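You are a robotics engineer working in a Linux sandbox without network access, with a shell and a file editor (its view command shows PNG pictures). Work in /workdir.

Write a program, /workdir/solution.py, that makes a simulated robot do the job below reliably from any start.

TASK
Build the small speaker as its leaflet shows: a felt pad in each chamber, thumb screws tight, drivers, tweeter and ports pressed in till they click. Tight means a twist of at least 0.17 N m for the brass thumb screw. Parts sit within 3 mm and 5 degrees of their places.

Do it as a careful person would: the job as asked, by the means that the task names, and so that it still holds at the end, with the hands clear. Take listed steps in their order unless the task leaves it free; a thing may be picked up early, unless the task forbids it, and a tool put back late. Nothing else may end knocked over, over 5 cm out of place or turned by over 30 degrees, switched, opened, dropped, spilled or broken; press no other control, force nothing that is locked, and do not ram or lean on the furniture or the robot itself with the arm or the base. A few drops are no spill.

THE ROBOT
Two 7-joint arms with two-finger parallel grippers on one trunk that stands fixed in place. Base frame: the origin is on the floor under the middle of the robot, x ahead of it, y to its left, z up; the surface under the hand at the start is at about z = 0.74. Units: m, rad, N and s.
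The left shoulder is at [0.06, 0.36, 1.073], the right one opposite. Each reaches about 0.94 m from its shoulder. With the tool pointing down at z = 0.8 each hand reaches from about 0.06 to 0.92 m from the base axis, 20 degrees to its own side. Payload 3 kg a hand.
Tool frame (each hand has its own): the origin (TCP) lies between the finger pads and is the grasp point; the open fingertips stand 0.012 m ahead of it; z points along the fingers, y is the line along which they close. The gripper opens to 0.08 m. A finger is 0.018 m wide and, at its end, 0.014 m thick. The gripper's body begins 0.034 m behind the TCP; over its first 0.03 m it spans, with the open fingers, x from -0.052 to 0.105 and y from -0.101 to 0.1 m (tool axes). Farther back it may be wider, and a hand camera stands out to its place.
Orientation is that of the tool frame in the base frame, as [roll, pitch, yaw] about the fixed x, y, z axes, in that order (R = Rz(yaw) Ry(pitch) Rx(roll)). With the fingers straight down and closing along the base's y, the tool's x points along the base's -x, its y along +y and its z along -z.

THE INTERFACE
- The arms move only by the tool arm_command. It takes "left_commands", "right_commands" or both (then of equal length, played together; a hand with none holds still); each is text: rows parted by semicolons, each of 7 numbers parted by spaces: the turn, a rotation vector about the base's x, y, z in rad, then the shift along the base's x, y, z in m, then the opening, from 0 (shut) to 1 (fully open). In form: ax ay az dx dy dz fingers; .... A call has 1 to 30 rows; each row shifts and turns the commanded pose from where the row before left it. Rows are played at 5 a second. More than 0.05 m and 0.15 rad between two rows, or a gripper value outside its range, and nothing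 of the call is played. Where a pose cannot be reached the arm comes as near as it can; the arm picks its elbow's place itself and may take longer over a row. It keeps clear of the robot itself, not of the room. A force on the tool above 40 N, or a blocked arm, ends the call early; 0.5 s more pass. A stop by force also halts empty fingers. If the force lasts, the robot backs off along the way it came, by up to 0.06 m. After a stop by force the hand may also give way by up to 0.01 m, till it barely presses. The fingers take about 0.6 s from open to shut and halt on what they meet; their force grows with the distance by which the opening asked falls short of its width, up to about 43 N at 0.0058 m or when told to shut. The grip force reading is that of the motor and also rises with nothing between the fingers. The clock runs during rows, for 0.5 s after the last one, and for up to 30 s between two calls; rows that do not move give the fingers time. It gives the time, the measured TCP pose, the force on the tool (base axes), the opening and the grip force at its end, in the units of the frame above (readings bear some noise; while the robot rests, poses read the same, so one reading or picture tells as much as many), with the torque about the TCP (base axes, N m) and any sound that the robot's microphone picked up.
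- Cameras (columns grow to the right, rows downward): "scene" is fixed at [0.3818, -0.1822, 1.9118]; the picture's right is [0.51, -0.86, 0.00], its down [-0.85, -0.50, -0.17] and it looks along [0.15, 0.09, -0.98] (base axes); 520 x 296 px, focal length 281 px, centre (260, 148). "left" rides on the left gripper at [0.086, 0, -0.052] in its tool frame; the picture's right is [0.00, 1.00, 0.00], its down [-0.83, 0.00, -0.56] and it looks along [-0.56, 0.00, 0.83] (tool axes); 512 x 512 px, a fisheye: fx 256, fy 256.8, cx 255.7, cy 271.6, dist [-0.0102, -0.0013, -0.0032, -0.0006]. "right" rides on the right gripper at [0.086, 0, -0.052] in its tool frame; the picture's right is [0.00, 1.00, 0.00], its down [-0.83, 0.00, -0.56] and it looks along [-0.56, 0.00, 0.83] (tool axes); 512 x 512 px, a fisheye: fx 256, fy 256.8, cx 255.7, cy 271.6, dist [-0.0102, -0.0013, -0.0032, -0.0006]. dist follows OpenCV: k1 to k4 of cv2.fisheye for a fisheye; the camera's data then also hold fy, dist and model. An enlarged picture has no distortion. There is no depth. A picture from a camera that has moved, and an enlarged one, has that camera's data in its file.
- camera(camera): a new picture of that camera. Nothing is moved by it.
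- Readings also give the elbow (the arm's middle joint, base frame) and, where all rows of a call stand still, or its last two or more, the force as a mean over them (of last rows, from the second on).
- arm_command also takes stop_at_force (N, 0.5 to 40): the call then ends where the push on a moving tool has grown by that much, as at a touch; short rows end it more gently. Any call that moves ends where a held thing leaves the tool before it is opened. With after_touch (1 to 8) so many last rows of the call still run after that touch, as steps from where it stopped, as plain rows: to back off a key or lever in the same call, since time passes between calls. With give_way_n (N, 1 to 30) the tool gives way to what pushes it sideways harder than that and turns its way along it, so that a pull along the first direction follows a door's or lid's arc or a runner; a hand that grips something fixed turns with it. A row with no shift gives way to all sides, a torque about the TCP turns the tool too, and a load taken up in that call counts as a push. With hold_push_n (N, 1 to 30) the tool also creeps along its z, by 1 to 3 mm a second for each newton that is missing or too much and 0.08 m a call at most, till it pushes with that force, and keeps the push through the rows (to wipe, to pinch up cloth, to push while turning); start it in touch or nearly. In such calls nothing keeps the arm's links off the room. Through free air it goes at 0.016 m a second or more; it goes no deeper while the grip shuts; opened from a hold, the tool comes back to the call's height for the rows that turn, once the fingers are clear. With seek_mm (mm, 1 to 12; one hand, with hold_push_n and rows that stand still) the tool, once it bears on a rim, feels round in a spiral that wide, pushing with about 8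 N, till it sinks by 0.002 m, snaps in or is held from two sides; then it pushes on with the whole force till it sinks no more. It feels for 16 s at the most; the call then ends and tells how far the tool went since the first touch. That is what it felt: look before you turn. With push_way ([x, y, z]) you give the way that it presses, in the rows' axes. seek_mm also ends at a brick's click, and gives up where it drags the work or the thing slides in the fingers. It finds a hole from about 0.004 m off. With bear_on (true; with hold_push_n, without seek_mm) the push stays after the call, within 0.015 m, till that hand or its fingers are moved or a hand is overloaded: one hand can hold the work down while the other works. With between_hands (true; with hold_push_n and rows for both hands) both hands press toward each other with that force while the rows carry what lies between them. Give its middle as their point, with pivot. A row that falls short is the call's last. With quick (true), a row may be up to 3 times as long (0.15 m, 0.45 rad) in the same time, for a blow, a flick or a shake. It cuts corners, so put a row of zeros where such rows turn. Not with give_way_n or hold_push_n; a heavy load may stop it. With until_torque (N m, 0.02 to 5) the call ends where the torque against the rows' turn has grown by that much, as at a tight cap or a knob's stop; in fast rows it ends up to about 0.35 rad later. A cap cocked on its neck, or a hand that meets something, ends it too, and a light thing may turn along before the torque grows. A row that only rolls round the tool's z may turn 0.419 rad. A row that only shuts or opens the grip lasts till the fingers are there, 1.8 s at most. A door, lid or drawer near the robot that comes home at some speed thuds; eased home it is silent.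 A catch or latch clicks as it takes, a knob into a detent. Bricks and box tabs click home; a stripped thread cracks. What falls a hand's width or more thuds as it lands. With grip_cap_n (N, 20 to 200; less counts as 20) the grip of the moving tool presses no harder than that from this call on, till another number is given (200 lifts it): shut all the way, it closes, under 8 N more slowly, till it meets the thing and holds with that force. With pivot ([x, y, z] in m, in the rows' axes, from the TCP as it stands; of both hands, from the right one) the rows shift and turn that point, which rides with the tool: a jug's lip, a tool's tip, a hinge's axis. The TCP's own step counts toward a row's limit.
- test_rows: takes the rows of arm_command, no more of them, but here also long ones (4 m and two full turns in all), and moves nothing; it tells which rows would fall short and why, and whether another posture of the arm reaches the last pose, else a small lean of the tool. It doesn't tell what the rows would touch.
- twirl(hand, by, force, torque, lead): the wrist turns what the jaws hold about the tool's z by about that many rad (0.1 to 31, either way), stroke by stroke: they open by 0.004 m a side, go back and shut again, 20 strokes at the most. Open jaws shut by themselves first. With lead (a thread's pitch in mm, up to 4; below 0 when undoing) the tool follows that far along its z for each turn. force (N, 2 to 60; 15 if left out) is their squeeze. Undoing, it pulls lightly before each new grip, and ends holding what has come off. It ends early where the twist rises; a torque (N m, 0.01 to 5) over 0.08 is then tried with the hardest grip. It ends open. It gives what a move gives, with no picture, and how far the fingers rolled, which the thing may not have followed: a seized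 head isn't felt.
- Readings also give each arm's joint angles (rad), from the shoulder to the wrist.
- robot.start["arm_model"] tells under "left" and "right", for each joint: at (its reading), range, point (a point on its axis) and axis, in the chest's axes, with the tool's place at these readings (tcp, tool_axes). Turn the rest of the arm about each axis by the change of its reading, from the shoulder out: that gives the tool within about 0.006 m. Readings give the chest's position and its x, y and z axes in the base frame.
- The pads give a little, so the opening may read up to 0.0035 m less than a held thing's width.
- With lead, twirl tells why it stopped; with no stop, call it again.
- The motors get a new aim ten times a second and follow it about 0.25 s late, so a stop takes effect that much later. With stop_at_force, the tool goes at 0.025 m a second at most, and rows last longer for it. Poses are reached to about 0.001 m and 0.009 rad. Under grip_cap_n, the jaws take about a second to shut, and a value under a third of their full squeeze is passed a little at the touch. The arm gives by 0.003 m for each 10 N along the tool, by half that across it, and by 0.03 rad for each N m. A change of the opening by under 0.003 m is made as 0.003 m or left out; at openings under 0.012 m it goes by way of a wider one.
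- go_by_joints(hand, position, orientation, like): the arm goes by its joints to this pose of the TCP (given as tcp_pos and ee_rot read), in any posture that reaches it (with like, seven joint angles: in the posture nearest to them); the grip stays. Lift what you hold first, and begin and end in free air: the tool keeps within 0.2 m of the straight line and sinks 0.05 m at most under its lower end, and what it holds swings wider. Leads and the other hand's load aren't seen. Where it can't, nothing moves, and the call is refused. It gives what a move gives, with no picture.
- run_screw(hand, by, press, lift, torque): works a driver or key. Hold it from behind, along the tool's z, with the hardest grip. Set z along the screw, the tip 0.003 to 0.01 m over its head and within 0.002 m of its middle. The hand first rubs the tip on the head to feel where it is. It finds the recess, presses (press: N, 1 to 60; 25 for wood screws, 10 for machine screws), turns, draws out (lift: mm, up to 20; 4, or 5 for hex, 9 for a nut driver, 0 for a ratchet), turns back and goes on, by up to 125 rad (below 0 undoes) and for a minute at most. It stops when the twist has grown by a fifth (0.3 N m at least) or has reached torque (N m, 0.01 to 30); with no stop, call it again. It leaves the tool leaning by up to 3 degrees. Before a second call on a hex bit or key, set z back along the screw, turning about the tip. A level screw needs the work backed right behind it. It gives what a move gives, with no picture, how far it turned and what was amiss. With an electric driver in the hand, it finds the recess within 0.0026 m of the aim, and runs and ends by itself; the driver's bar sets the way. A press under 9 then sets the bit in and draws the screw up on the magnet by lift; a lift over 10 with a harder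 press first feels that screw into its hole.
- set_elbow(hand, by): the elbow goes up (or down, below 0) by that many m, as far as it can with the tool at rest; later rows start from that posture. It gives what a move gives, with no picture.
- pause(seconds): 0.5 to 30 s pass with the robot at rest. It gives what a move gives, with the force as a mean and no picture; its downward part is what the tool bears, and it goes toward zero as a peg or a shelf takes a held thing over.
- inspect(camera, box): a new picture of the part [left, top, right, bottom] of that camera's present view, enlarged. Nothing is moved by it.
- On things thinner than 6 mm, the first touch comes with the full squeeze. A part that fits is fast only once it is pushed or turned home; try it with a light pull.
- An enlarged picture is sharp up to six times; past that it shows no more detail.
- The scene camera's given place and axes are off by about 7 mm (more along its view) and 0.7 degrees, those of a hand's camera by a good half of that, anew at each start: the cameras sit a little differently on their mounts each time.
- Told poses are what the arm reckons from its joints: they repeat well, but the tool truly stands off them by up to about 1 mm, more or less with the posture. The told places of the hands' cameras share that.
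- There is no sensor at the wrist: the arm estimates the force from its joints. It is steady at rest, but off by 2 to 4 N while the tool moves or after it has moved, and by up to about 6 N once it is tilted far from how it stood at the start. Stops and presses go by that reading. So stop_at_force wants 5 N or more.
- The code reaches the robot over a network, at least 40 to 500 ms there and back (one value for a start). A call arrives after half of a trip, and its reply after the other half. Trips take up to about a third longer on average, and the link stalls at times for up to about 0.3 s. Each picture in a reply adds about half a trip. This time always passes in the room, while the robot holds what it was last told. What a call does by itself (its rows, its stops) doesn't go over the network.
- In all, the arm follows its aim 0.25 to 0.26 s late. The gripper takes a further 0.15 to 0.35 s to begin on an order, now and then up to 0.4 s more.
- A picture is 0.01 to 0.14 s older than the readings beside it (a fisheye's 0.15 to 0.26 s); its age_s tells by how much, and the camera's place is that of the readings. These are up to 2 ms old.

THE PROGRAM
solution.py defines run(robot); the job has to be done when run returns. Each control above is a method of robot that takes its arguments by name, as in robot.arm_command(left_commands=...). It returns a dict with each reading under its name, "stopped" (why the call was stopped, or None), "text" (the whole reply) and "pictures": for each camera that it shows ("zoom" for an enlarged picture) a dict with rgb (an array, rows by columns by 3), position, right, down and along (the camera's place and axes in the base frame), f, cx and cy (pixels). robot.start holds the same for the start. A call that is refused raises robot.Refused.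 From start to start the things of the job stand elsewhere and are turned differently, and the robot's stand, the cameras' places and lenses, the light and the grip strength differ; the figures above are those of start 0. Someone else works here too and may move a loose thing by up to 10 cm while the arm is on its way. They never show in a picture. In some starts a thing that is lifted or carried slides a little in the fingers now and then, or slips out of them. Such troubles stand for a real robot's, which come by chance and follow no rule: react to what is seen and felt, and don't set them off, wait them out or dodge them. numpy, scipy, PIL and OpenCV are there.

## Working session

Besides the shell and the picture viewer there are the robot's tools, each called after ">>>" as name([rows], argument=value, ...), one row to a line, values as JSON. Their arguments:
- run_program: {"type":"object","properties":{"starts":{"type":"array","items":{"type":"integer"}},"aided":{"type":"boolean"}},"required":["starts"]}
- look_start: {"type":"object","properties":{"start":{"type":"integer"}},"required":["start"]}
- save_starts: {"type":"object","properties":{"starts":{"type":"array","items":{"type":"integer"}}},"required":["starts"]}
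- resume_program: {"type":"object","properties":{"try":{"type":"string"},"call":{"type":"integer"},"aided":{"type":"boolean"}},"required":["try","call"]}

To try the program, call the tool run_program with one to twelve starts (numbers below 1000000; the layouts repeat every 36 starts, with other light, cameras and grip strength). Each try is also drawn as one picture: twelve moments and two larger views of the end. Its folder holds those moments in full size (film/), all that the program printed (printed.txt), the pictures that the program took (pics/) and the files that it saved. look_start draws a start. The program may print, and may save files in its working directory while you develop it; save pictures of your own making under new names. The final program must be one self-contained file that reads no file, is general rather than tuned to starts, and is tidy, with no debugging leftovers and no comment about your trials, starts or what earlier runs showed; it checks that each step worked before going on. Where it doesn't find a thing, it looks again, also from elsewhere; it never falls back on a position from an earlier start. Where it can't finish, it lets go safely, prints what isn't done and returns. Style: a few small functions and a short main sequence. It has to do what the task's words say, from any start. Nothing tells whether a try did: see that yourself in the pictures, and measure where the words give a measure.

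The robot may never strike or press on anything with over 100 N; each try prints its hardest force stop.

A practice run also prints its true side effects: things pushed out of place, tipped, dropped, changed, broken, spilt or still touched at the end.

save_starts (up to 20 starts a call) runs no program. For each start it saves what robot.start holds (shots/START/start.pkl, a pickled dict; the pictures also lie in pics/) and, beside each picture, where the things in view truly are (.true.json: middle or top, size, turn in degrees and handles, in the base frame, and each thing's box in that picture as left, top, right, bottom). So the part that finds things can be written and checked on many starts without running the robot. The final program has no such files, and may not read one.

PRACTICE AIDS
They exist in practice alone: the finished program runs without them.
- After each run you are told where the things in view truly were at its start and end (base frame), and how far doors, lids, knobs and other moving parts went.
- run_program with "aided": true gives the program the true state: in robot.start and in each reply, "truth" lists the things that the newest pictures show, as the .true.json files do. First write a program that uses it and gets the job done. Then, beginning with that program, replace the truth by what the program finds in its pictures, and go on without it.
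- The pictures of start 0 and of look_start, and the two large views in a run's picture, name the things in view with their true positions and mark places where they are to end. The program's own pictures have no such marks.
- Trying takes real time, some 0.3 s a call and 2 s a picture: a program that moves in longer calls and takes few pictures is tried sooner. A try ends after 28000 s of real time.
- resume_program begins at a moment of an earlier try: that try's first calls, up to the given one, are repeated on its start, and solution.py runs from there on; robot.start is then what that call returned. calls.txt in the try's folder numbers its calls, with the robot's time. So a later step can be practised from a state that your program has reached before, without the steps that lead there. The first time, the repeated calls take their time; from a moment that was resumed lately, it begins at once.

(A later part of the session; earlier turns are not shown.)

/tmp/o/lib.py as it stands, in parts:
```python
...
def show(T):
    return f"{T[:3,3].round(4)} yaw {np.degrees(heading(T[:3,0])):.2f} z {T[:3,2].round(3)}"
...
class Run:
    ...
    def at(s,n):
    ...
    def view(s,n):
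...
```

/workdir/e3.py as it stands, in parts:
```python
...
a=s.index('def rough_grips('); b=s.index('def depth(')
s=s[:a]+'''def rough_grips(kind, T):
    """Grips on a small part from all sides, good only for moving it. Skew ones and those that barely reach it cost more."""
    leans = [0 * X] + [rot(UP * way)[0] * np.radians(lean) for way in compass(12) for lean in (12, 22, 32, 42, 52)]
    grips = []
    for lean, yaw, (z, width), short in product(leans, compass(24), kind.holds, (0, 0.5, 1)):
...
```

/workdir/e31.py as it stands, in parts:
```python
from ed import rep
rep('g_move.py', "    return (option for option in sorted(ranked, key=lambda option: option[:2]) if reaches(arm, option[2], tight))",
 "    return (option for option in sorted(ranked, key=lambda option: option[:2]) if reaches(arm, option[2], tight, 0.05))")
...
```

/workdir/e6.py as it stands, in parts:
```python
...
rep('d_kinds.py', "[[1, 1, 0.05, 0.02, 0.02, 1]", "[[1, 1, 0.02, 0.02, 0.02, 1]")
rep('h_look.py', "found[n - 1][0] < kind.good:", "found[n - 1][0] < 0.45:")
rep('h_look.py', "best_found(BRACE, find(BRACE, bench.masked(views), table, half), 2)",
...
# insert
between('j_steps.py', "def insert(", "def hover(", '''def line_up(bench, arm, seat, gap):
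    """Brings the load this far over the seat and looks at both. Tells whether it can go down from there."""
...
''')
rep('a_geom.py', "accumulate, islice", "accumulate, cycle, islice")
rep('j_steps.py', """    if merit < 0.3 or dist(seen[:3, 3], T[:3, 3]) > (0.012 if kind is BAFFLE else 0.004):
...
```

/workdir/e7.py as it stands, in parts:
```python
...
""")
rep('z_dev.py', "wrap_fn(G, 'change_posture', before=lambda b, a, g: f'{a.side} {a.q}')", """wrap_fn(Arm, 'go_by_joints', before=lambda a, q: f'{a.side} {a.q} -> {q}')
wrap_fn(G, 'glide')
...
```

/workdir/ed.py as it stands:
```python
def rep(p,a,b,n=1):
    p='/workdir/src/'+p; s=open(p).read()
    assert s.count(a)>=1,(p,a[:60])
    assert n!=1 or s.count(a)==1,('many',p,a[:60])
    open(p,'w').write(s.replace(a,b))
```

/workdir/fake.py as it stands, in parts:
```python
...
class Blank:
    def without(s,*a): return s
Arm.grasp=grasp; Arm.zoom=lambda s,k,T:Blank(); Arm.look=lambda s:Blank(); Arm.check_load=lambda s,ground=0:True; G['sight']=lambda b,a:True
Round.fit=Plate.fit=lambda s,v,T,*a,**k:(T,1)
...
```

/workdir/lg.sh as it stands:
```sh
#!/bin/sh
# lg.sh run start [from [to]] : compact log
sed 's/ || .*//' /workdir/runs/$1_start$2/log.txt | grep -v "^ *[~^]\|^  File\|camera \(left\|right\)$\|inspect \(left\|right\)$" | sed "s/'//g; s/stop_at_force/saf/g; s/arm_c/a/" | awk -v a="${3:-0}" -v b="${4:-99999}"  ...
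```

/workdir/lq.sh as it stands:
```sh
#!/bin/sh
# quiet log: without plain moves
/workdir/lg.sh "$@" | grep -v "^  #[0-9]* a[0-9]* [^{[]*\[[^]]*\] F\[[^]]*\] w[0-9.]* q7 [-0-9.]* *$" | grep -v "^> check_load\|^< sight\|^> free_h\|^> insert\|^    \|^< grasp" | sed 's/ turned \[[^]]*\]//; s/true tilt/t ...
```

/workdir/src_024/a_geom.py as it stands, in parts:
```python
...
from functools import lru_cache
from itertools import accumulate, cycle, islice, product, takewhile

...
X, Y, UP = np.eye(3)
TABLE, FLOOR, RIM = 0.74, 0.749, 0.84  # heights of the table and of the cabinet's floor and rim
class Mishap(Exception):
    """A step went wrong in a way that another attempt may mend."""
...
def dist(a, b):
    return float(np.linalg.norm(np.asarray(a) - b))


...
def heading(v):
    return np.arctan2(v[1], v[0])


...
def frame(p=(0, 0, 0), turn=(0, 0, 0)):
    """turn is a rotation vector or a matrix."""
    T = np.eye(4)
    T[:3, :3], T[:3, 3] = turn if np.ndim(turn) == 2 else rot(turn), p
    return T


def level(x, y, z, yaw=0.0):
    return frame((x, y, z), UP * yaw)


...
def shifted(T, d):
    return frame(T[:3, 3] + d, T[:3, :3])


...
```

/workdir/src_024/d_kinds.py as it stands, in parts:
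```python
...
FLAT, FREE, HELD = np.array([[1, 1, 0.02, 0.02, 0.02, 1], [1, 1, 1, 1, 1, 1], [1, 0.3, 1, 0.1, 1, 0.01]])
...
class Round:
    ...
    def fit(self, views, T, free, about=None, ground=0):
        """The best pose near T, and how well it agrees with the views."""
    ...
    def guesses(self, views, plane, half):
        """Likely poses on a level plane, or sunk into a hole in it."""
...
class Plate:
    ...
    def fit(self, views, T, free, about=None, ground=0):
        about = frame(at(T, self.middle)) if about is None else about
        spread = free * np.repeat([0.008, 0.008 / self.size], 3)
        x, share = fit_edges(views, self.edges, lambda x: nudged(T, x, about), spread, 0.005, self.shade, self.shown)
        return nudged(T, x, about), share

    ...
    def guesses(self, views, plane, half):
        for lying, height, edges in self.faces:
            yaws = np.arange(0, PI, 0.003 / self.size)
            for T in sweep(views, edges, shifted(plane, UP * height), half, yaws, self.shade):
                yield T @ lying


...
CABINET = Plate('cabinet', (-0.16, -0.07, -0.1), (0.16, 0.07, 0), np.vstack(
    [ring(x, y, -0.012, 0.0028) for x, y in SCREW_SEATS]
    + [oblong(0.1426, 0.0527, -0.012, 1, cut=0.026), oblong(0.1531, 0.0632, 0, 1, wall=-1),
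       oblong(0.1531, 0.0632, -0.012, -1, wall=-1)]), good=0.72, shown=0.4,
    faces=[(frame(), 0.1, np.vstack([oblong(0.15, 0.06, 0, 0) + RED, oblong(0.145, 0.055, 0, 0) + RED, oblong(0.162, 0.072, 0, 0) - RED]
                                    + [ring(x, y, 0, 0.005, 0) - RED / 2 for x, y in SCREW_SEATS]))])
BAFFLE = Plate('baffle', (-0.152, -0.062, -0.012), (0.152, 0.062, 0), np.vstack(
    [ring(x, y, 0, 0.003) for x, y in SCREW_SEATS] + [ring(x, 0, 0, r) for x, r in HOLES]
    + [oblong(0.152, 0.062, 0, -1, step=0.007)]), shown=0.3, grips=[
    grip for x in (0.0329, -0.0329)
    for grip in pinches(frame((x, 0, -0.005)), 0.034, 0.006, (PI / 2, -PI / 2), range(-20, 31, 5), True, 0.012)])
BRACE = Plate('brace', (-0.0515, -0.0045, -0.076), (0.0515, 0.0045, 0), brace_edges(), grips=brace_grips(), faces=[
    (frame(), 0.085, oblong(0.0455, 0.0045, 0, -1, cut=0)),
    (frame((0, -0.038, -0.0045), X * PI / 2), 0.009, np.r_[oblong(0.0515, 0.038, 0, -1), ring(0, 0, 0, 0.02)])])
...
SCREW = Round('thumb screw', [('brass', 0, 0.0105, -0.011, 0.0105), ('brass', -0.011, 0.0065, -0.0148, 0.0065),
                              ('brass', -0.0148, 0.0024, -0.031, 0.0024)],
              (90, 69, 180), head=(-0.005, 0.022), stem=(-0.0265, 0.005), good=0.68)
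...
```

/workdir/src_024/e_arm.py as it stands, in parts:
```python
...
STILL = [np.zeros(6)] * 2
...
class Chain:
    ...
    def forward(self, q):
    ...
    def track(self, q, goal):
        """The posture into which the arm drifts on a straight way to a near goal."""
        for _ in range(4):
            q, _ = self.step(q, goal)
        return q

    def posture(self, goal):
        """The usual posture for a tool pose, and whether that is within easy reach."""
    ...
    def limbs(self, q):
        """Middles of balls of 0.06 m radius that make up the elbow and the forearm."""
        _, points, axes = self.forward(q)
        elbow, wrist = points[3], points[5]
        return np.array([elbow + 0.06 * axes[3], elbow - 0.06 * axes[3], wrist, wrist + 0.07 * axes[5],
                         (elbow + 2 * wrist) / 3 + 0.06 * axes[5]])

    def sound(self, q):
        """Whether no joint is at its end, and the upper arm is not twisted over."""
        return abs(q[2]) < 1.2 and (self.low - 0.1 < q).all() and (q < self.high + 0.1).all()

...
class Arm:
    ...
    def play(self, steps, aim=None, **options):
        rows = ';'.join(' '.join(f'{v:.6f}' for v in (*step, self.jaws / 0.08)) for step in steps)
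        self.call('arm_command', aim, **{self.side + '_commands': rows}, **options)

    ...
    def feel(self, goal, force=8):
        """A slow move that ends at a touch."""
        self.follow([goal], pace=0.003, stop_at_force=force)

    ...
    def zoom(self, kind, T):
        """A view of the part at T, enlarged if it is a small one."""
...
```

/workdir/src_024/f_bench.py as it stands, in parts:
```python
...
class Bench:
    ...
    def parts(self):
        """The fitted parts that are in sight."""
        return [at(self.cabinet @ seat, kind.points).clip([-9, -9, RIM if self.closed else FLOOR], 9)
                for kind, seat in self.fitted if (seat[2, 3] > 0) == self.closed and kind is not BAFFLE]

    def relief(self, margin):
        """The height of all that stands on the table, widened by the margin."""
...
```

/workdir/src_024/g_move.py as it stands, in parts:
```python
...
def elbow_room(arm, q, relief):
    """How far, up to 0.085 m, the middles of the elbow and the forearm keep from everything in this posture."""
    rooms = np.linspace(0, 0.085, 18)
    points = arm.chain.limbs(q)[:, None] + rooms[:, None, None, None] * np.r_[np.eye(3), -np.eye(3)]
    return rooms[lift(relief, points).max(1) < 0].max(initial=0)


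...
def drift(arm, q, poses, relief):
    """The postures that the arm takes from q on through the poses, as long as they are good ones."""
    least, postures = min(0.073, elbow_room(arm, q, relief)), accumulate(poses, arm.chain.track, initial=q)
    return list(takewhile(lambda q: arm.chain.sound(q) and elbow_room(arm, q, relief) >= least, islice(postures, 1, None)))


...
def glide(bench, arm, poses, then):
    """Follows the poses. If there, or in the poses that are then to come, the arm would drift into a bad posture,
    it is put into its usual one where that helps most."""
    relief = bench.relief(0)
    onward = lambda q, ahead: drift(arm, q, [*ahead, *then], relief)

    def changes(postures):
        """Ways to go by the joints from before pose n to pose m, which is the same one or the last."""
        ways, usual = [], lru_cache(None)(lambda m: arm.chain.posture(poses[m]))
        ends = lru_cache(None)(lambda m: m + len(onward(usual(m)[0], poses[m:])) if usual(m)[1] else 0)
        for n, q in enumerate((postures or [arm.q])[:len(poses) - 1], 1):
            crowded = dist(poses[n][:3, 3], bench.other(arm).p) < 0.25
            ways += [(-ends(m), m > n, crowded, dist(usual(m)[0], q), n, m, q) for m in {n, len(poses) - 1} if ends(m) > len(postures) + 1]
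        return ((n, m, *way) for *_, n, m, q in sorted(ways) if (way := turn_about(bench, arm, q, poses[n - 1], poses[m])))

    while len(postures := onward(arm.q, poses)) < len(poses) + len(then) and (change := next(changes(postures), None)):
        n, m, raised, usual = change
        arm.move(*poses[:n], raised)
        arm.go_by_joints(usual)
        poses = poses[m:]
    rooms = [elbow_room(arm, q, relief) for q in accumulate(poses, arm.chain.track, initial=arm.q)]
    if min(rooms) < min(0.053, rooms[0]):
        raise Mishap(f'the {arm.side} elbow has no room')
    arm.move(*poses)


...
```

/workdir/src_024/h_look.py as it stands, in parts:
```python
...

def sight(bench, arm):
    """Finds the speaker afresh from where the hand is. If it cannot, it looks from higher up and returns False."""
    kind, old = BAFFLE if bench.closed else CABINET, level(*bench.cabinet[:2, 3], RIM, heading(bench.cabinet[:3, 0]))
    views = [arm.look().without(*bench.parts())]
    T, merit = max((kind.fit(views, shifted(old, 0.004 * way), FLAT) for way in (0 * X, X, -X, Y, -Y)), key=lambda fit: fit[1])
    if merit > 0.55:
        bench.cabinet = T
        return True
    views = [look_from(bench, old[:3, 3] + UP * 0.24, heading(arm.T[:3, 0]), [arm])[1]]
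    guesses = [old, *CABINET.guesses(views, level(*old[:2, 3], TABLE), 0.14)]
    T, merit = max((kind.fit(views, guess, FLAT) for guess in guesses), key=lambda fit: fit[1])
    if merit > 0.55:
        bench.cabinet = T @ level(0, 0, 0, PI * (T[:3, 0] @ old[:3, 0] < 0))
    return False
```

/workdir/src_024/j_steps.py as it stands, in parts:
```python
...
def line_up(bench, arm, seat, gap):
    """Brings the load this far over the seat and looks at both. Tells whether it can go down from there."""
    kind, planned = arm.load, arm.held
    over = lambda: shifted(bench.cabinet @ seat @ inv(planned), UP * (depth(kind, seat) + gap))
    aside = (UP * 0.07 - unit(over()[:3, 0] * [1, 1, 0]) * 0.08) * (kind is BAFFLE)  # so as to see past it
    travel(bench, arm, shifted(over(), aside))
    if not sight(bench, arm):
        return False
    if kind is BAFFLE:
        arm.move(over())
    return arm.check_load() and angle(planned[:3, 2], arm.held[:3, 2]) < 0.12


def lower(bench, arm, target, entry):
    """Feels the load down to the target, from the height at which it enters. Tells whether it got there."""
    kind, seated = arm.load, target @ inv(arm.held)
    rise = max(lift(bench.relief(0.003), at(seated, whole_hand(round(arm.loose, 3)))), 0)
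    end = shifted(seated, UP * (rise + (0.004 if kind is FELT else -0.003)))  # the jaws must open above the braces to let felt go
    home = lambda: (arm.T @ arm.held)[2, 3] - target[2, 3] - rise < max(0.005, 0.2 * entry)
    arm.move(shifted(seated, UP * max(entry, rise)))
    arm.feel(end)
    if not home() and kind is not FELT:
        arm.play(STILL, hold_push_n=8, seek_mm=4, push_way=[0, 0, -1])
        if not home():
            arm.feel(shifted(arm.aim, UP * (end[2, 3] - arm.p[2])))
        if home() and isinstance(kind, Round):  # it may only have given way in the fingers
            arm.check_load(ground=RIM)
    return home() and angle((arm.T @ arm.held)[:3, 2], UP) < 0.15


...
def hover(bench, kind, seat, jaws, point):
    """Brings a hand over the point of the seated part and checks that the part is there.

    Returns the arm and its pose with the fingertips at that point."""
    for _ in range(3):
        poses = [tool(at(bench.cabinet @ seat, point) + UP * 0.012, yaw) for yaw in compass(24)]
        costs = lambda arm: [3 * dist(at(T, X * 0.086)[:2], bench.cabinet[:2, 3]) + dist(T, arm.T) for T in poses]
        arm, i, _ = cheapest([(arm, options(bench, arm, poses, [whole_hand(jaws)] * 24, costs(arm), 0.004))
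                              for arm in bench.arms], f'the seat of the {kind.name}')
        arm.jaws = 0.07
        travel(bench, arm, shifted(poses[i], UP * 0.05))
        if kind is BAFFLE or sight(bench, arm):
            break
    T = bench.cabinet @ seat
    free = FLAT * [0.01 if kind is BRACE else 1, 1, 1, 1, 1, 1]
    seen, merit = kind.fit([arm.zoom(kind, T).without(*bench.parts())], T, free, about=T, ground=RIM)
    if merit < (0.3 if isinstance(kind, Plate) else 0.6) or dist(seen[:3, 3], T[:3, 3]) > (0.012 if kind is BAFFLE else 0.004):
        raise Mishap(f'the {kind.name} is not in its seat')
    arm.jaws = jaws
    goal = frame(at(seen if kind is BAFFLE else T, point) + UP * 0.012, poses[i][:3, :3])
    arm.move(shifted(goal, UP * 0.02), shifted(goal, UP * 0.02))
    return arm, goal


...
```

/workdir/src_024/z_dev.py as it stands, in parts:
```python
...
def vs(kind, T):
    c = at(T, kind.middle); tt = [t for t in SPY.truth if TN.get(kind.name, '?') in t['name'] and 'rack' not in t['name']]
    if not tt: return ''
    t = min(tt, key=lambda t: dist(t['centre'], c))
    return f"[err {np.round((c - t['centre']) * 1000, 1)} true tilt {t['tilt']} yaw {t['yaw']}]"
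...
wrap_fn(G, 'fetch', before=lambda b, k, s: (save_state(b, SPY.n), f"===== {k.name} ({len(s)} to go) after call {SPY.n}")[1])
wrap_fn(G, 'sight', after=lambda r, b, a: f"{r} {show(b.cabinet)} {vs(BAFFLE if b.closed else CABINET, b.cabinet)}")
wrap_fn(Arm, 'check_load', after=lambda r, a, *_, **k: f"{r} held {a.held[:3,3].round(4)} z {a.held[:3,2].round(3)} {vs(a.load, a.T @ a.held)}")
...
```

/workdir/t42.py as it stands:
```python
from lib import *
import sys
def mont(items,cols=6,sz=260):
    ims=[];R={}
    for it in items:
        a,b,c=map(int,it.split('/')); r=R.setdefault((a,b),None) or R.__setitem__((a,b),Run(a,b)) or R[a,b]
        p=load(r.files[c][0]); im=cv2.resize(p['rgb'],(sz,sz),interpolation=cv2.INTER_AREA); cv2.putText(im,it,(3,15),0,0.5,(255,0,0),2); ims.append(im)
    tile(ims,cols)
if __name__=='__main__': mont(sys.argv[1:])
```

```bash
cd /workdir && cat > t83.py <<'EOF'
from lib import *
R=Run(24,5); b=R.at(369); a=b.arms[1]; c=a.chain; print(b.low)
for q in ([-0.93, 0.276, 0.759, 2.845, 0.138, 0.241, 0.887],[-0.759, 0.363, 0.62, 2.836, 0.082, 0.14, 0.96]):
    q=np.array(q); T,P,A=c.forward(q); print(show(T)); print(P[[0,3,5]].round(3),A[[3,5]].round(2)); print(c.limbs(q).round(3), elbow_room(a,q,b.relief(0)))
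print(c.posture(T))
for l in R.log:
    if l.startswith(('  #365 ','  #367 ','  #369 ','  #371 ')): print(l.split('||')[1])
EOF
python3 t83.py; grep -h "leant" runs/0[12]*/log.txt | sed 's/F\[.*\[the/ [the/' | cut -c1-150 | head -20
```

```text
[ 0.212 -0.558]
[ 0.3828 -0.37    0.778 ] yaw 111.20 z [-0.101  0.241 -0.965]
[[ 0.06  -0.36   1.073]
 [ 0.191 -0.441  1.361]
 [ 0.321 -0.395  0.993]] [[0.19 0.96 0.19]
 [0.32 0.93 0.2 ]]
[[ 0.203 -0.383  1.372]
 [ 0.18  -0.499  1.349]
 [ 0.321 -0.395  0.993]
 [ 0.343 -0.33   1.007]
 [ 0.297 -0.354  1.127]] 0.055
[ 0.382  -0.3526  0.7561] yaw 111.31 z [-0.095  0.235 -0.967]
[[ 0.06  -0.36   1.073]
 [ 0.22  -0.446  1.345]
 [ 0.317 -0.382  0.969]] [[0.17 0.96 0.21]
 [0.25 0.95 0.21]]
[[ 0.23  -0.388  1.357]
 [ 0.21  -0.503  1.332]
 [ 0.317 -0.382  0.969]
 [ 0.334 -0.316  0.984]
 [ 0.299 -0.346  1.107]] 0.055
(array([0.0655, 0.2899, 0.0161, 2.759 , 0.9643, 0.2934, 0.3265]), np.True_)
 [-0.988, -0.232, 0.913, 2.627, 0.288, 0.677, -0.323] 
 [-1.061, 0.166, 0.922, 2.848, 0.288, 0.34, 0.784] 
 [-0.93, 0.276, 0.759, 2.845, 0.138, 0.241, 0.887] 
 [-1.065, 0.162, 0.965, 2.855, 0.298, 0.328, 0.812] 
  #217 arm_c30 t746.3 R p[0.363,-0.304,1.0609] F[-0.3,-1.7,0.8] w0.0537 q7 0.312  ['the right forearm leant on something,up to 49 N','hardest press of
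  #109 arm_c30 t337.7 R p[0.5464,-0.1889,0.8617] F[-0.1,0.8,-0.8] w0.0035 q7 -0.098  ['the right forearm leant on something,up to 28 N','stopped in ro
  #126 arm_c30 t373.8 R p[0.4932,-0.2683,0.8481] F[0.3,0.8,-0.2] w0.0034 q7 -0.267  ['the right forearm leant on something,up to 32 N','stopped in row
  #127 arm_c13 t377.2 R p[0.4404,-0.2007,0.7964] F[0.5,-0.9,-1.1] w0.0034 q7 1.353  ['the right forearm leant on something,up to 20 N'] || [0.131, 0.2
  #143 arm_c30 t410.6 R p[0.4819,-0.2688,0.8485] F[-3.0,-0.1,0.0] w0.0035 q7 -0.494  ['the right forearm leant on something,up to 119 N','hardest pres
  #144 arm_c19 t416.6 R p[0.4195,-0.2193,0.7982] F[-0.2,-0.8,-0.3] w0.0035 q7 0.66  ['the right forearm leant on something,up to 46 N','hardest press 
  #160 arm_c27 t451.0 R p[0.6384,-0.2634,0.9011] F[0.3,1.9,2.3] w0.0035 q7 0.286  ['the right forearm leant on something,up to 47 N','hardest press of
  #178 arm_c30 t494.8 R p[0.4791,-0.2514,0.8427] F[0.5,1.9,0.8] w0.0035 q7 0.955  ['the right forearm leant on something,up to 45 N','hardest press of
  #208 arm_c4 t567.5 R p[0.4903,-0.4071,0.8895] F[0.8,0.3,1.1] w0.0246 q7 0.265  ['the right forearm leant on something,up to 44 N','hardest press of 
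  #86 arm_c22 t323.1 R p[0.4013,-0.3333,1.0733] F[0.1,-0.9,0.0] w0.0419 q7 -0.883  ['the right forearm leant on something,up to 24 N','stopped in row 
  #141 arm_c24 t481.1 R p[0.5229,-0.2918,0.8174] F[0.7,-1.0,1.2] w0.0029 q7 -0.803  ['the right forearm leant on something,up to 29 N','stopped in row
  #142 arm_c9 t484.0 R p[0.4403,-0.2415,0.781] F[0.4,-1.0,1.0] w0.0029 q7 -0.105  ['the right forearm leant on something,up to 13 N'] || [-0.127, 0.30
  #158 arm_c18 t523.5 R p[0.4485,-0.2495,0.8168] F[1.3,-0.8,0.3] w0.0029 q7 -0.915  ['the right forearm leant on something,up to 43 N','hardest press 
  #175 arm_c18 t566.2 R p[0.4594,-0.2454,0.8162] F[1.8,-1.5,0.9] w0.0029 q7 -0.852  ['the right forearm leant on something,up to 39 N','hardest press 
  #176 arm_c24 t572.1 R p[0.4593,-0.2392,0.7929] F[1.6,-2.0,-0.7] w0.0029 q7 -2.114  ['the right forearm leant on something,up to 26 N','hardest press
  #177 arm_c12 t574.2 R p[0.4598,-0.2377,0.7747] F[1.5,-1.8,1.2] w0.0029 q7 -2.054 {'stop_at_force': 6} ['the right forearm leant on something,up to 3
  #178 arm_c2 t576.0 R p[0.4591,-0.2379,0.7741] F[1.2,-1.6,1.1] w0.015 q7 -2.051  ['the right forearm leant on something,up to 27 N','hardest press of
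  #179 arm_c3 t577.4 R p[0.4587,-0.2368,0.7774] F[2.0,-2.0,0.0] w0.015 q7 -2.056  ['the right forearm leant on something,up to 39 N','hardest press of
  #301 arm_c3 t1203.8 R p[0.4379,-0.36,0.878] F[0.1,-3.5,-0.4] w0.0253 q7 -2.571  ['the right wrist leant on something,up to 19 N','hardest press of b
  #78 arm_c22 t254.2 R p[0.6686,-0.1828,0.8277] F[2.8,-1.5,-0.5] w0.0034 q7 -0.684  ['the right forearm leant on something,up to 76 N','hardest press 
```

```bash
cd /workdir && W=210 ./lq.sh 024 5 296 345 | grep -v "^< search\|fit sight\|go_by"; echo; W=210 ./lq.sh 024 1 545 575 | grep -v "^< search\|fit sight\|go_by"
```

```text
  #296 a10 t1161.1 R p[0.6448,-0.3436,0.7589] F[0.0,-1.4,0.2] w0.0138 q7 -1.534 {saf: 8} 
  #298 a12 t1166.1 R p[0.6449,-0.3441,0.788] F[-0.5,-1.0,-1.3] w0.0032 q7 -1.539 {saf: 15} 
> hand_over 
< slide 3s merit 0.37 moved [-0.8  0.5 -3.1] turned 5
< check_load 3s False held [-0.0265  0.0007  0.0083] z [-1.    -0.006 -0.002] [err [-2.   1.3  0.1] tt 45 yaw -68.0]
  #306 a8 t1190.6 L p[0.6413,0.2003,0.8702] F[-1.8,2.0,1.6] w0.0422 q7 -2.011 {saf: 8} 
< slide 2s merit 0.92 moved [-0.5  3.4 -1.5] turned 0
< check_load 2s True held [-0.001   0.0032  0.0007] z [-0.    -0.001 -1.   ] [err [-2.8 -0.6  0.2] tt 1 yaw 169.0]
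  #316 a8 t1216.4 L p[0.2978,0.0435,0.8724] F[0.5,-0.1,1.0] w0.0207 q7 -2.447 {saf: 8} [stopped in row 3 (left hand): TOUCH]
  #317 a2 t1230.8 L p[0.2892,0.0511,0.8598] F[-7.1,-4.0,10.7] w0.0207 q7 -2.447 {hold_push_n: 8,seek_mm: 4,push_way: [0,0,-1]} [the left tool went since the first touch: [-0.0082,0.007,-0.0006]]
< slide 1s merit 0.89 moved [-1.5 -0.   0.1] turned 1
< check_load 1s True held [-0.0025  0.0032  0.0008] z [ 0.016 -0.001 -1.   ] [err [-3.7 -0.8  0.5] tt 0 yaw 176.0]
< lower 1s True part [0.2844 0.0502 0.859 ] target [0.295  0.0419 0.8591]
> finished [-0.131  0.041  0.019]
  fit hover thumb screw merit 0.41 moved [-9.2  8.4 -0. ] [err [-2.2 -0.7  0.6] tt 0 yaw 176.0]
< finished 9s False
> fetch ===== thumb screw (2 to go) after call 333
< locate 5s [0.2853 0.051  0.8603] yaw -0.1 tilt 17 [err [1.8 0.3 2.5] tt 0 yaw 176.0]
< plan 1s left final True w 0.022 lean 7 cam -180
  fit pick thumb screw merit 0.93 moved [0.4 0.4 0. ] [err [2.2 0.3 2.5] tt 0 yaw 176.0]

< slide 2s merit 1.01 moved [ 0.2 -0.6 -0.5] turned 0
< check_load 2s True held [-0.0008 -0.0012  0.0021] z [-0.34  -0.001 -0.941] [err [1.2 0.7 0.3] tt 1 yaw 30.0]
  #556 a10 t1983.7 L p[0.6679,0.1515,0.8901] F[-0.8,-0.3,2.7] w0.0323 q7 0.522 {saf: 8} [stopped in row 5 (left hand): TOUCH]
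  #557 a2 t1987.9 L p[0.6678,0.1511,0.8675] F[1.5,1.0,0.2] w0.0323 q7 0.508 {hold_push_n: 8,seek_mm: 4,push_way: [0,0,-1]} [the left tool went since the first touch: [-0.0003,-0.0001,-0.0224],stopped in row 2 (
< slide 2s merit 0.88 moved [-4.9 -0.   3.1] turned 3
< check_load 2s True held [-0.0057 -0.0012  0.0052] z [-0.29  -0.001 -0.957] [err [ 8.1  2.7 -1.1] tt 1 yaw 30.0]
< lower 2s True part [0.6746 0.1536 0.8646] target [0.6678 0.152  0.848 ]
  #559 a2 t1990.9 L p[0.6675,0.151,0.8699] F[-3.7,-0.9,5.3] w0.0442 q7 0.515  [stopped in row 1 (left hand): the force on the tool passed its limit at 40 N (the readings are from after the stop)]
> finished [0.1275 0.     0.008 ]
  fit hover port merit 0.84 moved [ 1.3  1.1 -0. ] [err [ 1.   0.8 -2.9] tt 0 yaw 30.0]
  #564 a11 t1997.7 L p[0.6684,0.1522,0.8628] F[-0.6,0.3,2.4] w0.0 q7 0.37 {saf: 6} [stopped in row 8 (left hand): TOUCH]
  #565 a10 t2000.3 L p[0.6687,0.1521,0.8626] F[-4.5,1.2,12.1] w0.0 q7 0.37 {hold_push_n: 12} 
  #566 a10 t2002.8 L p[0.6685,0.1523,0.8612] F[-9.1,2.6,22.0] w0.0 q7 0.372 {hold_push_n: 22} [heard: snap]
< finished 1s True
> fetch ===== port (1 to go) after call 566
```

```bash
cd /workdir && W=200 ./lg.sh 024 5 318 345 | grep "sight\|hover\|^  #.*twirl"; cat t61.py
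```

```text
< sight 3s False [0.4286 0.0101 0.8403] yaw 4.0 tilt 0 [err [ 7.6 -4.9  0.3] true tilt 0 yaw -178.0]
< sight 3s False [0.4286 0.0101 0.8403] yaw 4.0 tilt 0 [err [ 7.6 -4.9  0.3] true tilt 0 yaw -178.0]
< sight 3s False [0.4286 0.0101 0.8403] yaw 4.0 tilt 0 [err [ 7.6 -4.9  0.3] true tilt 0 yaw -178.0]
  fit hover thumb screw merit 0.41 moved [-9.2  8.4 -0. ] turned [0. 0. 0.] [err [-2.2 -0.7  0.6] true tilt 0 yaw 176.0]
from t42 import *
# t61.py run start from to : all pictures in a range
a,b,c,d=map(int,sys.argv[1:5]); r=Run(a,b); ks=[k for k in r.files if c<=k<=d]; print(ks)
mont([f'{a}/{b}/{k}' for k in ks],cols=int(sys.argv[5]) if len(sys.argv)>5 else 4,sz=int(sys.argv[6]) if len(sys.argv)>6 else 380)
```

```bash
cd /workdir && sed 's/ || .*//' runs/024_start5/log.txt | grep -A32 "^  #318 " | cut -c1-110 | grep "#" | head -24; sed -n 30,70p lib.py; python3 t61.py 24 5 319 333 4 380
```

```text
  #318 inspect left
  #319 arm_c2 t1235.0 L p[0.2892,0.0512,0.8597] F[0.3,1.0,0.3] w0.0318 q7 -2.447  
  #320 arm_c5 t1237.1 L p[0.2979,0.043,0.9077] F[-0.1,0.3,-2.6] w0.0699 q7 -2.59  
  #321 arm_c2 t1238.4 L p[0.2967,0.0398,0.9114] F[1.6,1.8,-1.3] w0.0699 q7 -2.599  
  #322 camera left
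  #323 arm_c7 t1242.2 L p[0.3467,0.0302,1.0283] F[-0.7,0.9,1.1] w0.0699 q7 -2.686  
  #324 camera left
  #325 arm_c7 t1247.6 L p[0.2965,0.0403,0.9112] F[-0.5,-0.3,0.2] w0.0699 q7 -2.59  
  #326 camera left
  #327 arm_c7 t1251.4 L p[0.3468,0.0308,1.0281] F[-0.8,-0.5,1.5] w0.0699 q7 -2.69  
  #328 camera left
  #329 arm_c7 t1256.8 L p[0.2965,0.0402,0.9111] F[2.1,1.7,1.2] w0.0699 q7 -2.594  
  #330 camera left
  #331 arm_c7 t1260.6 L p[0.3465,0.0305,1.0284] F[0.4,0.7,0.3] w0.0699 q7 -2.691  
  #332 camera left
  #333 inspect left
  #334 arm_c30 t1271.9 L p[0.271,0.0495,0.9904] F[0.4,0.2,2.1] w0.0699 q7 0.387  
  #335 camera left
  #336 arm_c8 t1275.6 L p[0.3813,0.12,0.9899] F[-0.4,0.6,-0.2] w0.0699 q7 0.183  
  #337 camera left
  #338 arm_c3 t1278.5 L p[0.3811,0.1199,0.99] F[-0.4,0.5,-0.2] w0.0699 q7 0.183  
        fs=[f for f in sorted(glob.glob(s.d+'pics/*.png'),key=lambda f:int(os.path.basename(f).split('_')[0])) if not os.path.basename(f).startswith('000_')]
        s.calls=[];op={'left':.08,'right':.08};P={}
        for l in s.log:
            m=re.match(r'  #(\d+) (camera|inspect) (\w+)',l)
            if m: s.calls.append((int(m[1]),m[2],m[3],op[m[3]]))
            for h,w in re.findall(r' ([LR]) p\[[^]]*\] F\[[^]]*\] w([\d.]+)',l): op['left' if h=='L' else 'right']=float(w)
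        s.files={c[0]:(f,)+c[1:] for c,f in zip(s.calls,fs)}
        s.states=sorted(int(f.split('_')[-1][:-4]) for f in glob.glob(s.d+'state_[0-9]*.pkl'))
        s.at(0)
    def at(s,n):
        k=max([k for k in s.states if k<=n],default=s.states[0] if s.states else 'learn')
        s.st=st=pickle.load(open(s.d+f'state_{k}.pkl','rb'))
        class R: start=st['start']
        s.bench=b=Bench([Arm(R,'left'),Arm(R,'right')])
        K={k.name:k for k in (BRACE,FELT,BAFFLE,SCREW,DRIVER,TWEETER,PORT)}
        d=dict(st['bench']); d['leads']={K[k]:v for k,v in d['leads'].items()}; d['fitted']=[(K[k],x) for k,x in d['fitted']]
        b.__dict__.update(d)
        L=[re.search(r"'\[(.*?)\] yaw (\S+)",l) for l in s.log if l.startswith('> best_found leaflet')][-2:]
        if len(L)==2: b.tall=[x for m in L for x in easel(level(*np.array(m[1].split(),float)[:2],TABLE,np.radians(float(m[2]))))]
        for a,(m,w) in zip(b.arms,st['cams']): a.camera.mount,a.camera.wood=m,w
        b.arms[0].camera.offset=st.get('offset',np.zeros(3))
        return b
    def view(s,n):
        f,ctl,side,w=s.files[n]; arm=s.bench.arms[side=='right']; p=load(f); v=View(p,arm.camera)
        if ctl=='camera': v.clear[415:]=0; T=v.told@inv(arm.perch)
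        else:
            pos=[l for l in s.log if (m:=re.match(r'  #(\d+) .* [LR] p\[',l)) and int(m[1])<n and f' {side[0].upper()} p[' in l][-1]
            q=np.array(eval(pos.split(' || ')[1])); T=arm.chain.forward(q)[0]; T[:3,3]=v.told[:3,3]-T[:3,:3]@arm.perch[:3,3]
            m=re.search(r'rot(\[[^]]*\])',pos)
            if m: T=frame(eval(re.search(r'p(\[[^]]*\])',pos)[1]),Rotation.from_euler('xyz',eval(m[1])).as_matrix())
        T=shifted(T,arm.camera.offset); v=v.without(*(at(T,piece) for piece in hand(round(w,3))[:6])); v.rgb=p['rgb']; v.tool=T; v.arm=arm
        return v
    def truth(s,n):
        return pickle.load(open(s.d+'truths.pkl','rb'))[n]
def draw(v,pts,k=2,col=(0,255,0),im=None):
    im=cv2.resize(v.rgb,None,fx=k,fy=k,interpolation=cv2.INTER_CUBIC) if im is None else im
    for u in v.project(pts): cv2.circle(im,tuple((k*u+(k-1)/2).round().astype(int).tolist()),1,col,-1)
    return im
[322, 324, 326, 328, 330, 332, 333]
```

View /workdir/m.png

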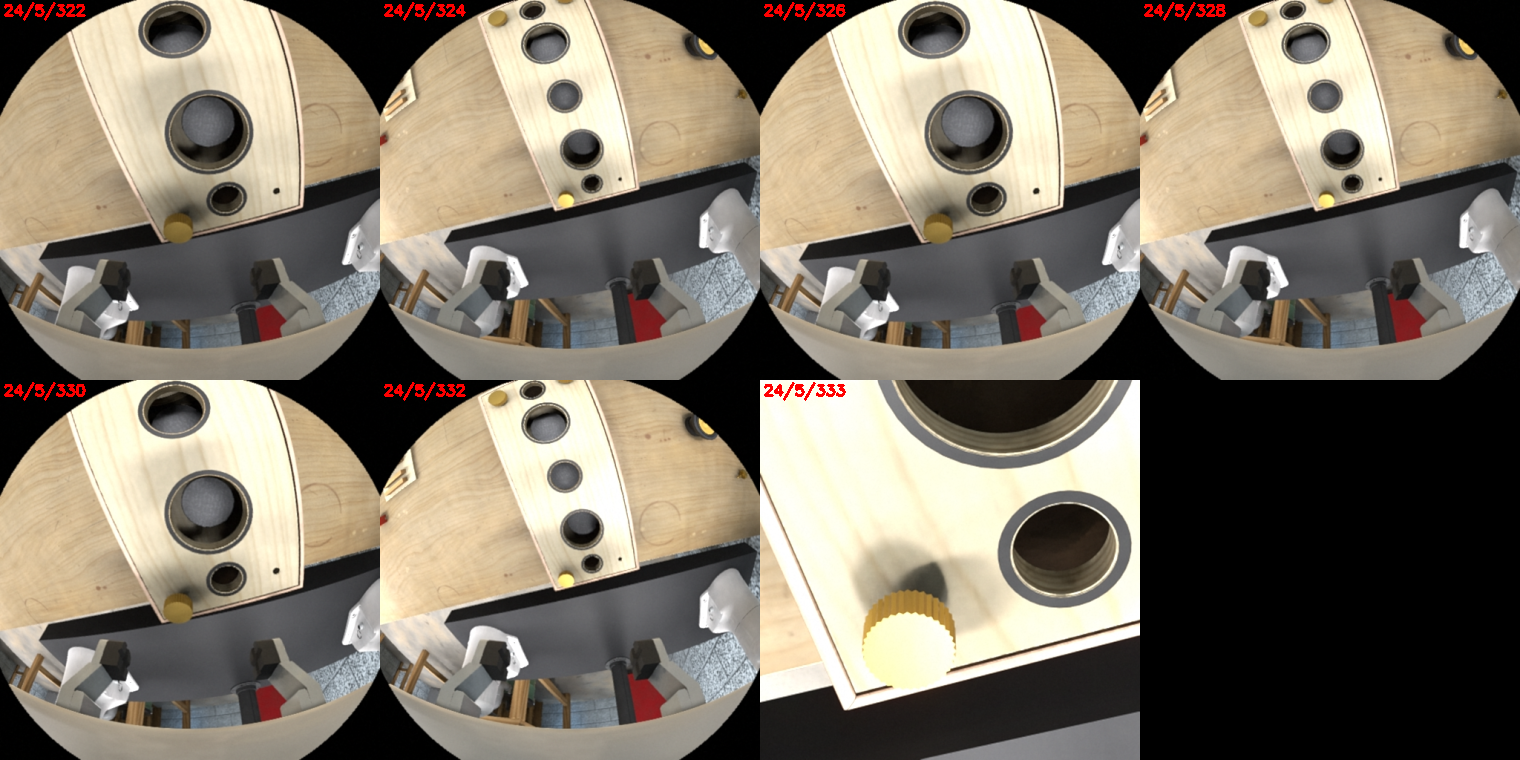

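```bash
cd /workdir && cat > e32.py <<'EOF'
from ed import rep
rep('h_look.py', '''def sight(bench, arm):
    """Finds the speaker afresh from where the hand is. If it cannot, it looks from higher up and returns False."""
    kind, old = BAFFLE if bench.closed else CABINET, level(*bench.cabinet[:2, 3], RIM, heading(bench.cabinet[:3, 0]))
''', '''def sight(bench, arm, closed):
    """Finds the speaker afresh from where the hand is. If it cannot, it looks from higher up and returns False."""
    kind, old = BAFFLE if closed else CABINET, level(*bench.cabinet[:2, 3], RIM, heading(bench.cabinet[:3, 0]))
''')
rep('h_look.py', "[old, *CABINET.guesses(views, level(*old[:2, 3], TABLE), 0.14)]", "[old, *kind.guesses(views, level(*old[:2, 3], RIM - kind.length), 0.14)]")
rep('j_steps.py', "    if not sight(bench, arm):", "    if not sight(bench, arm, bench.closed):")
rep('j_steps.py', "        if kind is BAFFLE or sight(bench, arm):", "        if sight(bench, arm, bench.closed or kind is BAFFLE):")
rep('j_steps.py', '''    T = bench.cabinet @ seat
    free = FLAT * [0.01 if kind is BRACE else 1, 1, 1, 1, 1, 1]
    seen, merit = kind.fit([arm.zoom(kind, T).without(*bench.parts())], T, free, about=T, ground=RIM)
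    if merit < (0.3 if isinstance(kind, Plate) else 0.6) or dist(seen[:3, 3], T[:3, 3]) > (0.012 if kind is BAFFLE else 0.004):
        raise Mishap(f'the {kind.name} is not in its seat')
    arm.jaws = jaws
    goal = frame(at(seen if kind is BAFFLE else T, point) + UP * 0.012, poses[i][:3, :3])
''', '''    T = bench.cabinet @ seat
    free = FLAT * [0.01 if kind is BRACE else 1, 1, 1, 1, 1, 1]
    seen, merit = kind.fit([arm.zoom(kind, T).without(*bench.parts())], T, free, about=T, ground=RIM)
    if merit < (0.3 if isinstance(kind, Plate) else 0.6) or dist(seen[:3, 3], T[:3, 3]) > (0.004 if kind in (SCREW, BRACE) else 0.007):
        raise Mishap(f'the {kind.name} is not in its seat')
    arm.jaws = jaws
    goal = frame(at(T, point) + UP * 0.012, poses[i][:3, :3])
''')
rep('j_steps.py', '''        arm.play(STILL, hold_push_n=8, seek_mm=4, push_way=[0, 0, -1])
        if not home():
            arm.feel(shifted(arm.aim, UP * (end[2, 3] - arm.p[2])))
''', '''        arm.play(STILL * 4, hold_push_n=8, push_way=[0, 0, -1])
        if not home():
            arm.play(STILL, hold_push_n=8, seek_mm=4, push_way=[0, 0, -1])
        if not home():
            arm.feel(shifted(arm.aim, UP * (end[2, 3] - arm.p[2])))
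''')
rep('g_move.py', '''    """The postures that the arm takes from q on through the poses, as long as they are good ones."""
    least, postures = min(0.073, elbow_room(arm, q, relief)), accumulate(poses, arm.chain.track, initial=q)
    return list(takewhile(lambda q: arm.chain.sound(q) and elbow_room(arm, q, relief) >= least, islice(postures, 1, None)))
''', '''    """The postures that the arm takes from q on through the poses, as long as they are good or getting better."""
    least, postures = elbow_room(arm, q, relief) - 0.003, []
    for T in poses:
        q, least = arm.chain.track(q, T), min(least + 0.001, 0.073)
        if not arm.chain.sound(q) or elbow_room(arm, q, relief) < least:
            break
        postures.append(q)
    return postures
''')
rep('g_move.py', '''accumulate(poses, arm.chain.track, initial=arm.q)]
    if min(rooms) < min(0.053, rooms[0]):''', '''accumulate([*poses, *then], arm.chain.track, initial=arm.q)]
    if min(rooms) < min(0.058, rooms[0]):''')
rep('a_geom.py', "islice, product, takewhile", "islice, product")
rep('z_dev.py', "after=lambda r, b, a: f\"{r} {show(b.cabinet)} {vs(BAFFLE if b.closed else CABINET, b.cabinet)}\"", "after=lambda r, b, a, c: f\"{r} {show(b.cabinet)} {vs(BAFFLE if c else CABINET, b.cabinet)}\"")
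EOF
python3 e32.py; sed -i "s/G\['sight'\]=lambda b,a:True/G['sight']=lambda b,a,c:True/" fake.py; cat > t84.py <<'EOF'
from lib import *
import lib
def test(run,s,near,far,cab,closed=True):
    R=Run(run,s); b=R.at(near); v0=R.view(near); arm=v0.arm; arm.look=lambda: v0
    lib.look_from=lambda *a: (arm,R.view(far))
    for d in ((0,0),(0.05,-0.06),(-0.08,0.03)):
        b.cabinet=shifted(cab,(*d,0)); t0=time.time(); r=sight(b,arm,closed); print(r,show(b.cabinet),f'{time.time()-t0:.0f}s')
test(24,5,322,324,level(.4286,.0101,.84,np.radians(4)))
EOF
python3 t84.py; sed 's/ || .*//' runs/024_start15/log.txt | grep -A12 "^  #168 " | cut -c1-110 | grep "#"; grep -h "fit hover baffle" runs/02[24]*/log.txt | cut -c19-60 | tr '\n' ' '
```

```text
False [0.4194 0.0154 0.8395] yaw 2.30 z [-0.001  0.     1.   ] 2s
False [0.4194 0.0154 0.8395] yaw 2.30 z [-0.001  0.     1.   ] 2s
False [0.4194 0.0154 0.8395] yaw 2.30 z [-0.001  0.     1.   ] 2s
  #168 arm_c2 t518.4 L p[0.5872,0.0139,0.841] F[4.5,-3.8,4.9] w0.0339 q7 0.815 {'hold_push_n': 8,'seek_mm': 4,
  #169 arm_c2 t520.5 L p[0.5872,0.0139,0.841] F[-0.5,0.0,-0.9] w0.0438 q7 0.815  
  #170 arm_c7 t523.1 L p[0.5915,0.0887,0.8979] F[-1.4,0.3,0.4] w0.0699 q7 0.719  
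  #171 arm_c2 t524.4 L p[0.5935,0.0873,0.9025] F[-0.5,0.8,-2.1] w0.0699 q7 0.714  
  #172 camera left
  #173 arm_c3 t526.9 L p[0.5939,0.0867,0.9517] F[-1.7,0.1,-0.9] w0.0699 q7 0.663  
  #174 arm_c5 t529.2 L p[0.5714,0.0481,0.9817] F[-0.6,1.3,-0.3] w0.0699 q7 0.721  
 merit 0.99 moved [-0.6 -0.2  0.1] turned   merit 0.89 moved [0.5 0.5 0.7] turned [-0  merit 0.91 moved [ 0.2 -0.3  0.1] turned   merit 0.93 moved [0.5 1.1 0.3] turned [-0  merit 0.90 moved [ 0.3  0.5 -0.2] turned   merit 0.80 moved [-0.8  0.3  0.6] turned   merit 0.92 moved [ 0.5 -0.4  0.4] turned   merit 0.86 moved [-1.   0.5  0.3] turned   merit 0.90 moved [-0.3 -0.3  0.1] turned   merit 0.87 moved [ 0.3 -0.7 -0.1] turned   merit 0.95 moved [-0.1 -0.2  0.2] turned   merit 0.88 moved [-2.6  5.7  0.5] turned   merit 0.92 moved [-1.7  5.   0. ] turned   merit 0.88 moved [ 0.1 -0.1  0. ] turned   merit 0.25 moved [-3.1 -2.1  1.1] turned   merit 0.86 moved [0.1 2.6 0.4] turned [-0  merit 0.89 moved [0.2 0.6 0.1] turned [-0  merit 0.97 moved [ 1.   4.6 -0.4] turned   merit 0.91 moved [0.1 0.3 0.3] turned [ 0  merit 0.87 moved [ 1.4 -0.9  0. ] turned   merit 0.86 moved [ 0.5 -0.8  0.5] turned   merit 0.86 moved [-1.2  0.2  0.2] turned   merit 0.94 moved [ 0.2 -0.   0. ] turned  
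```

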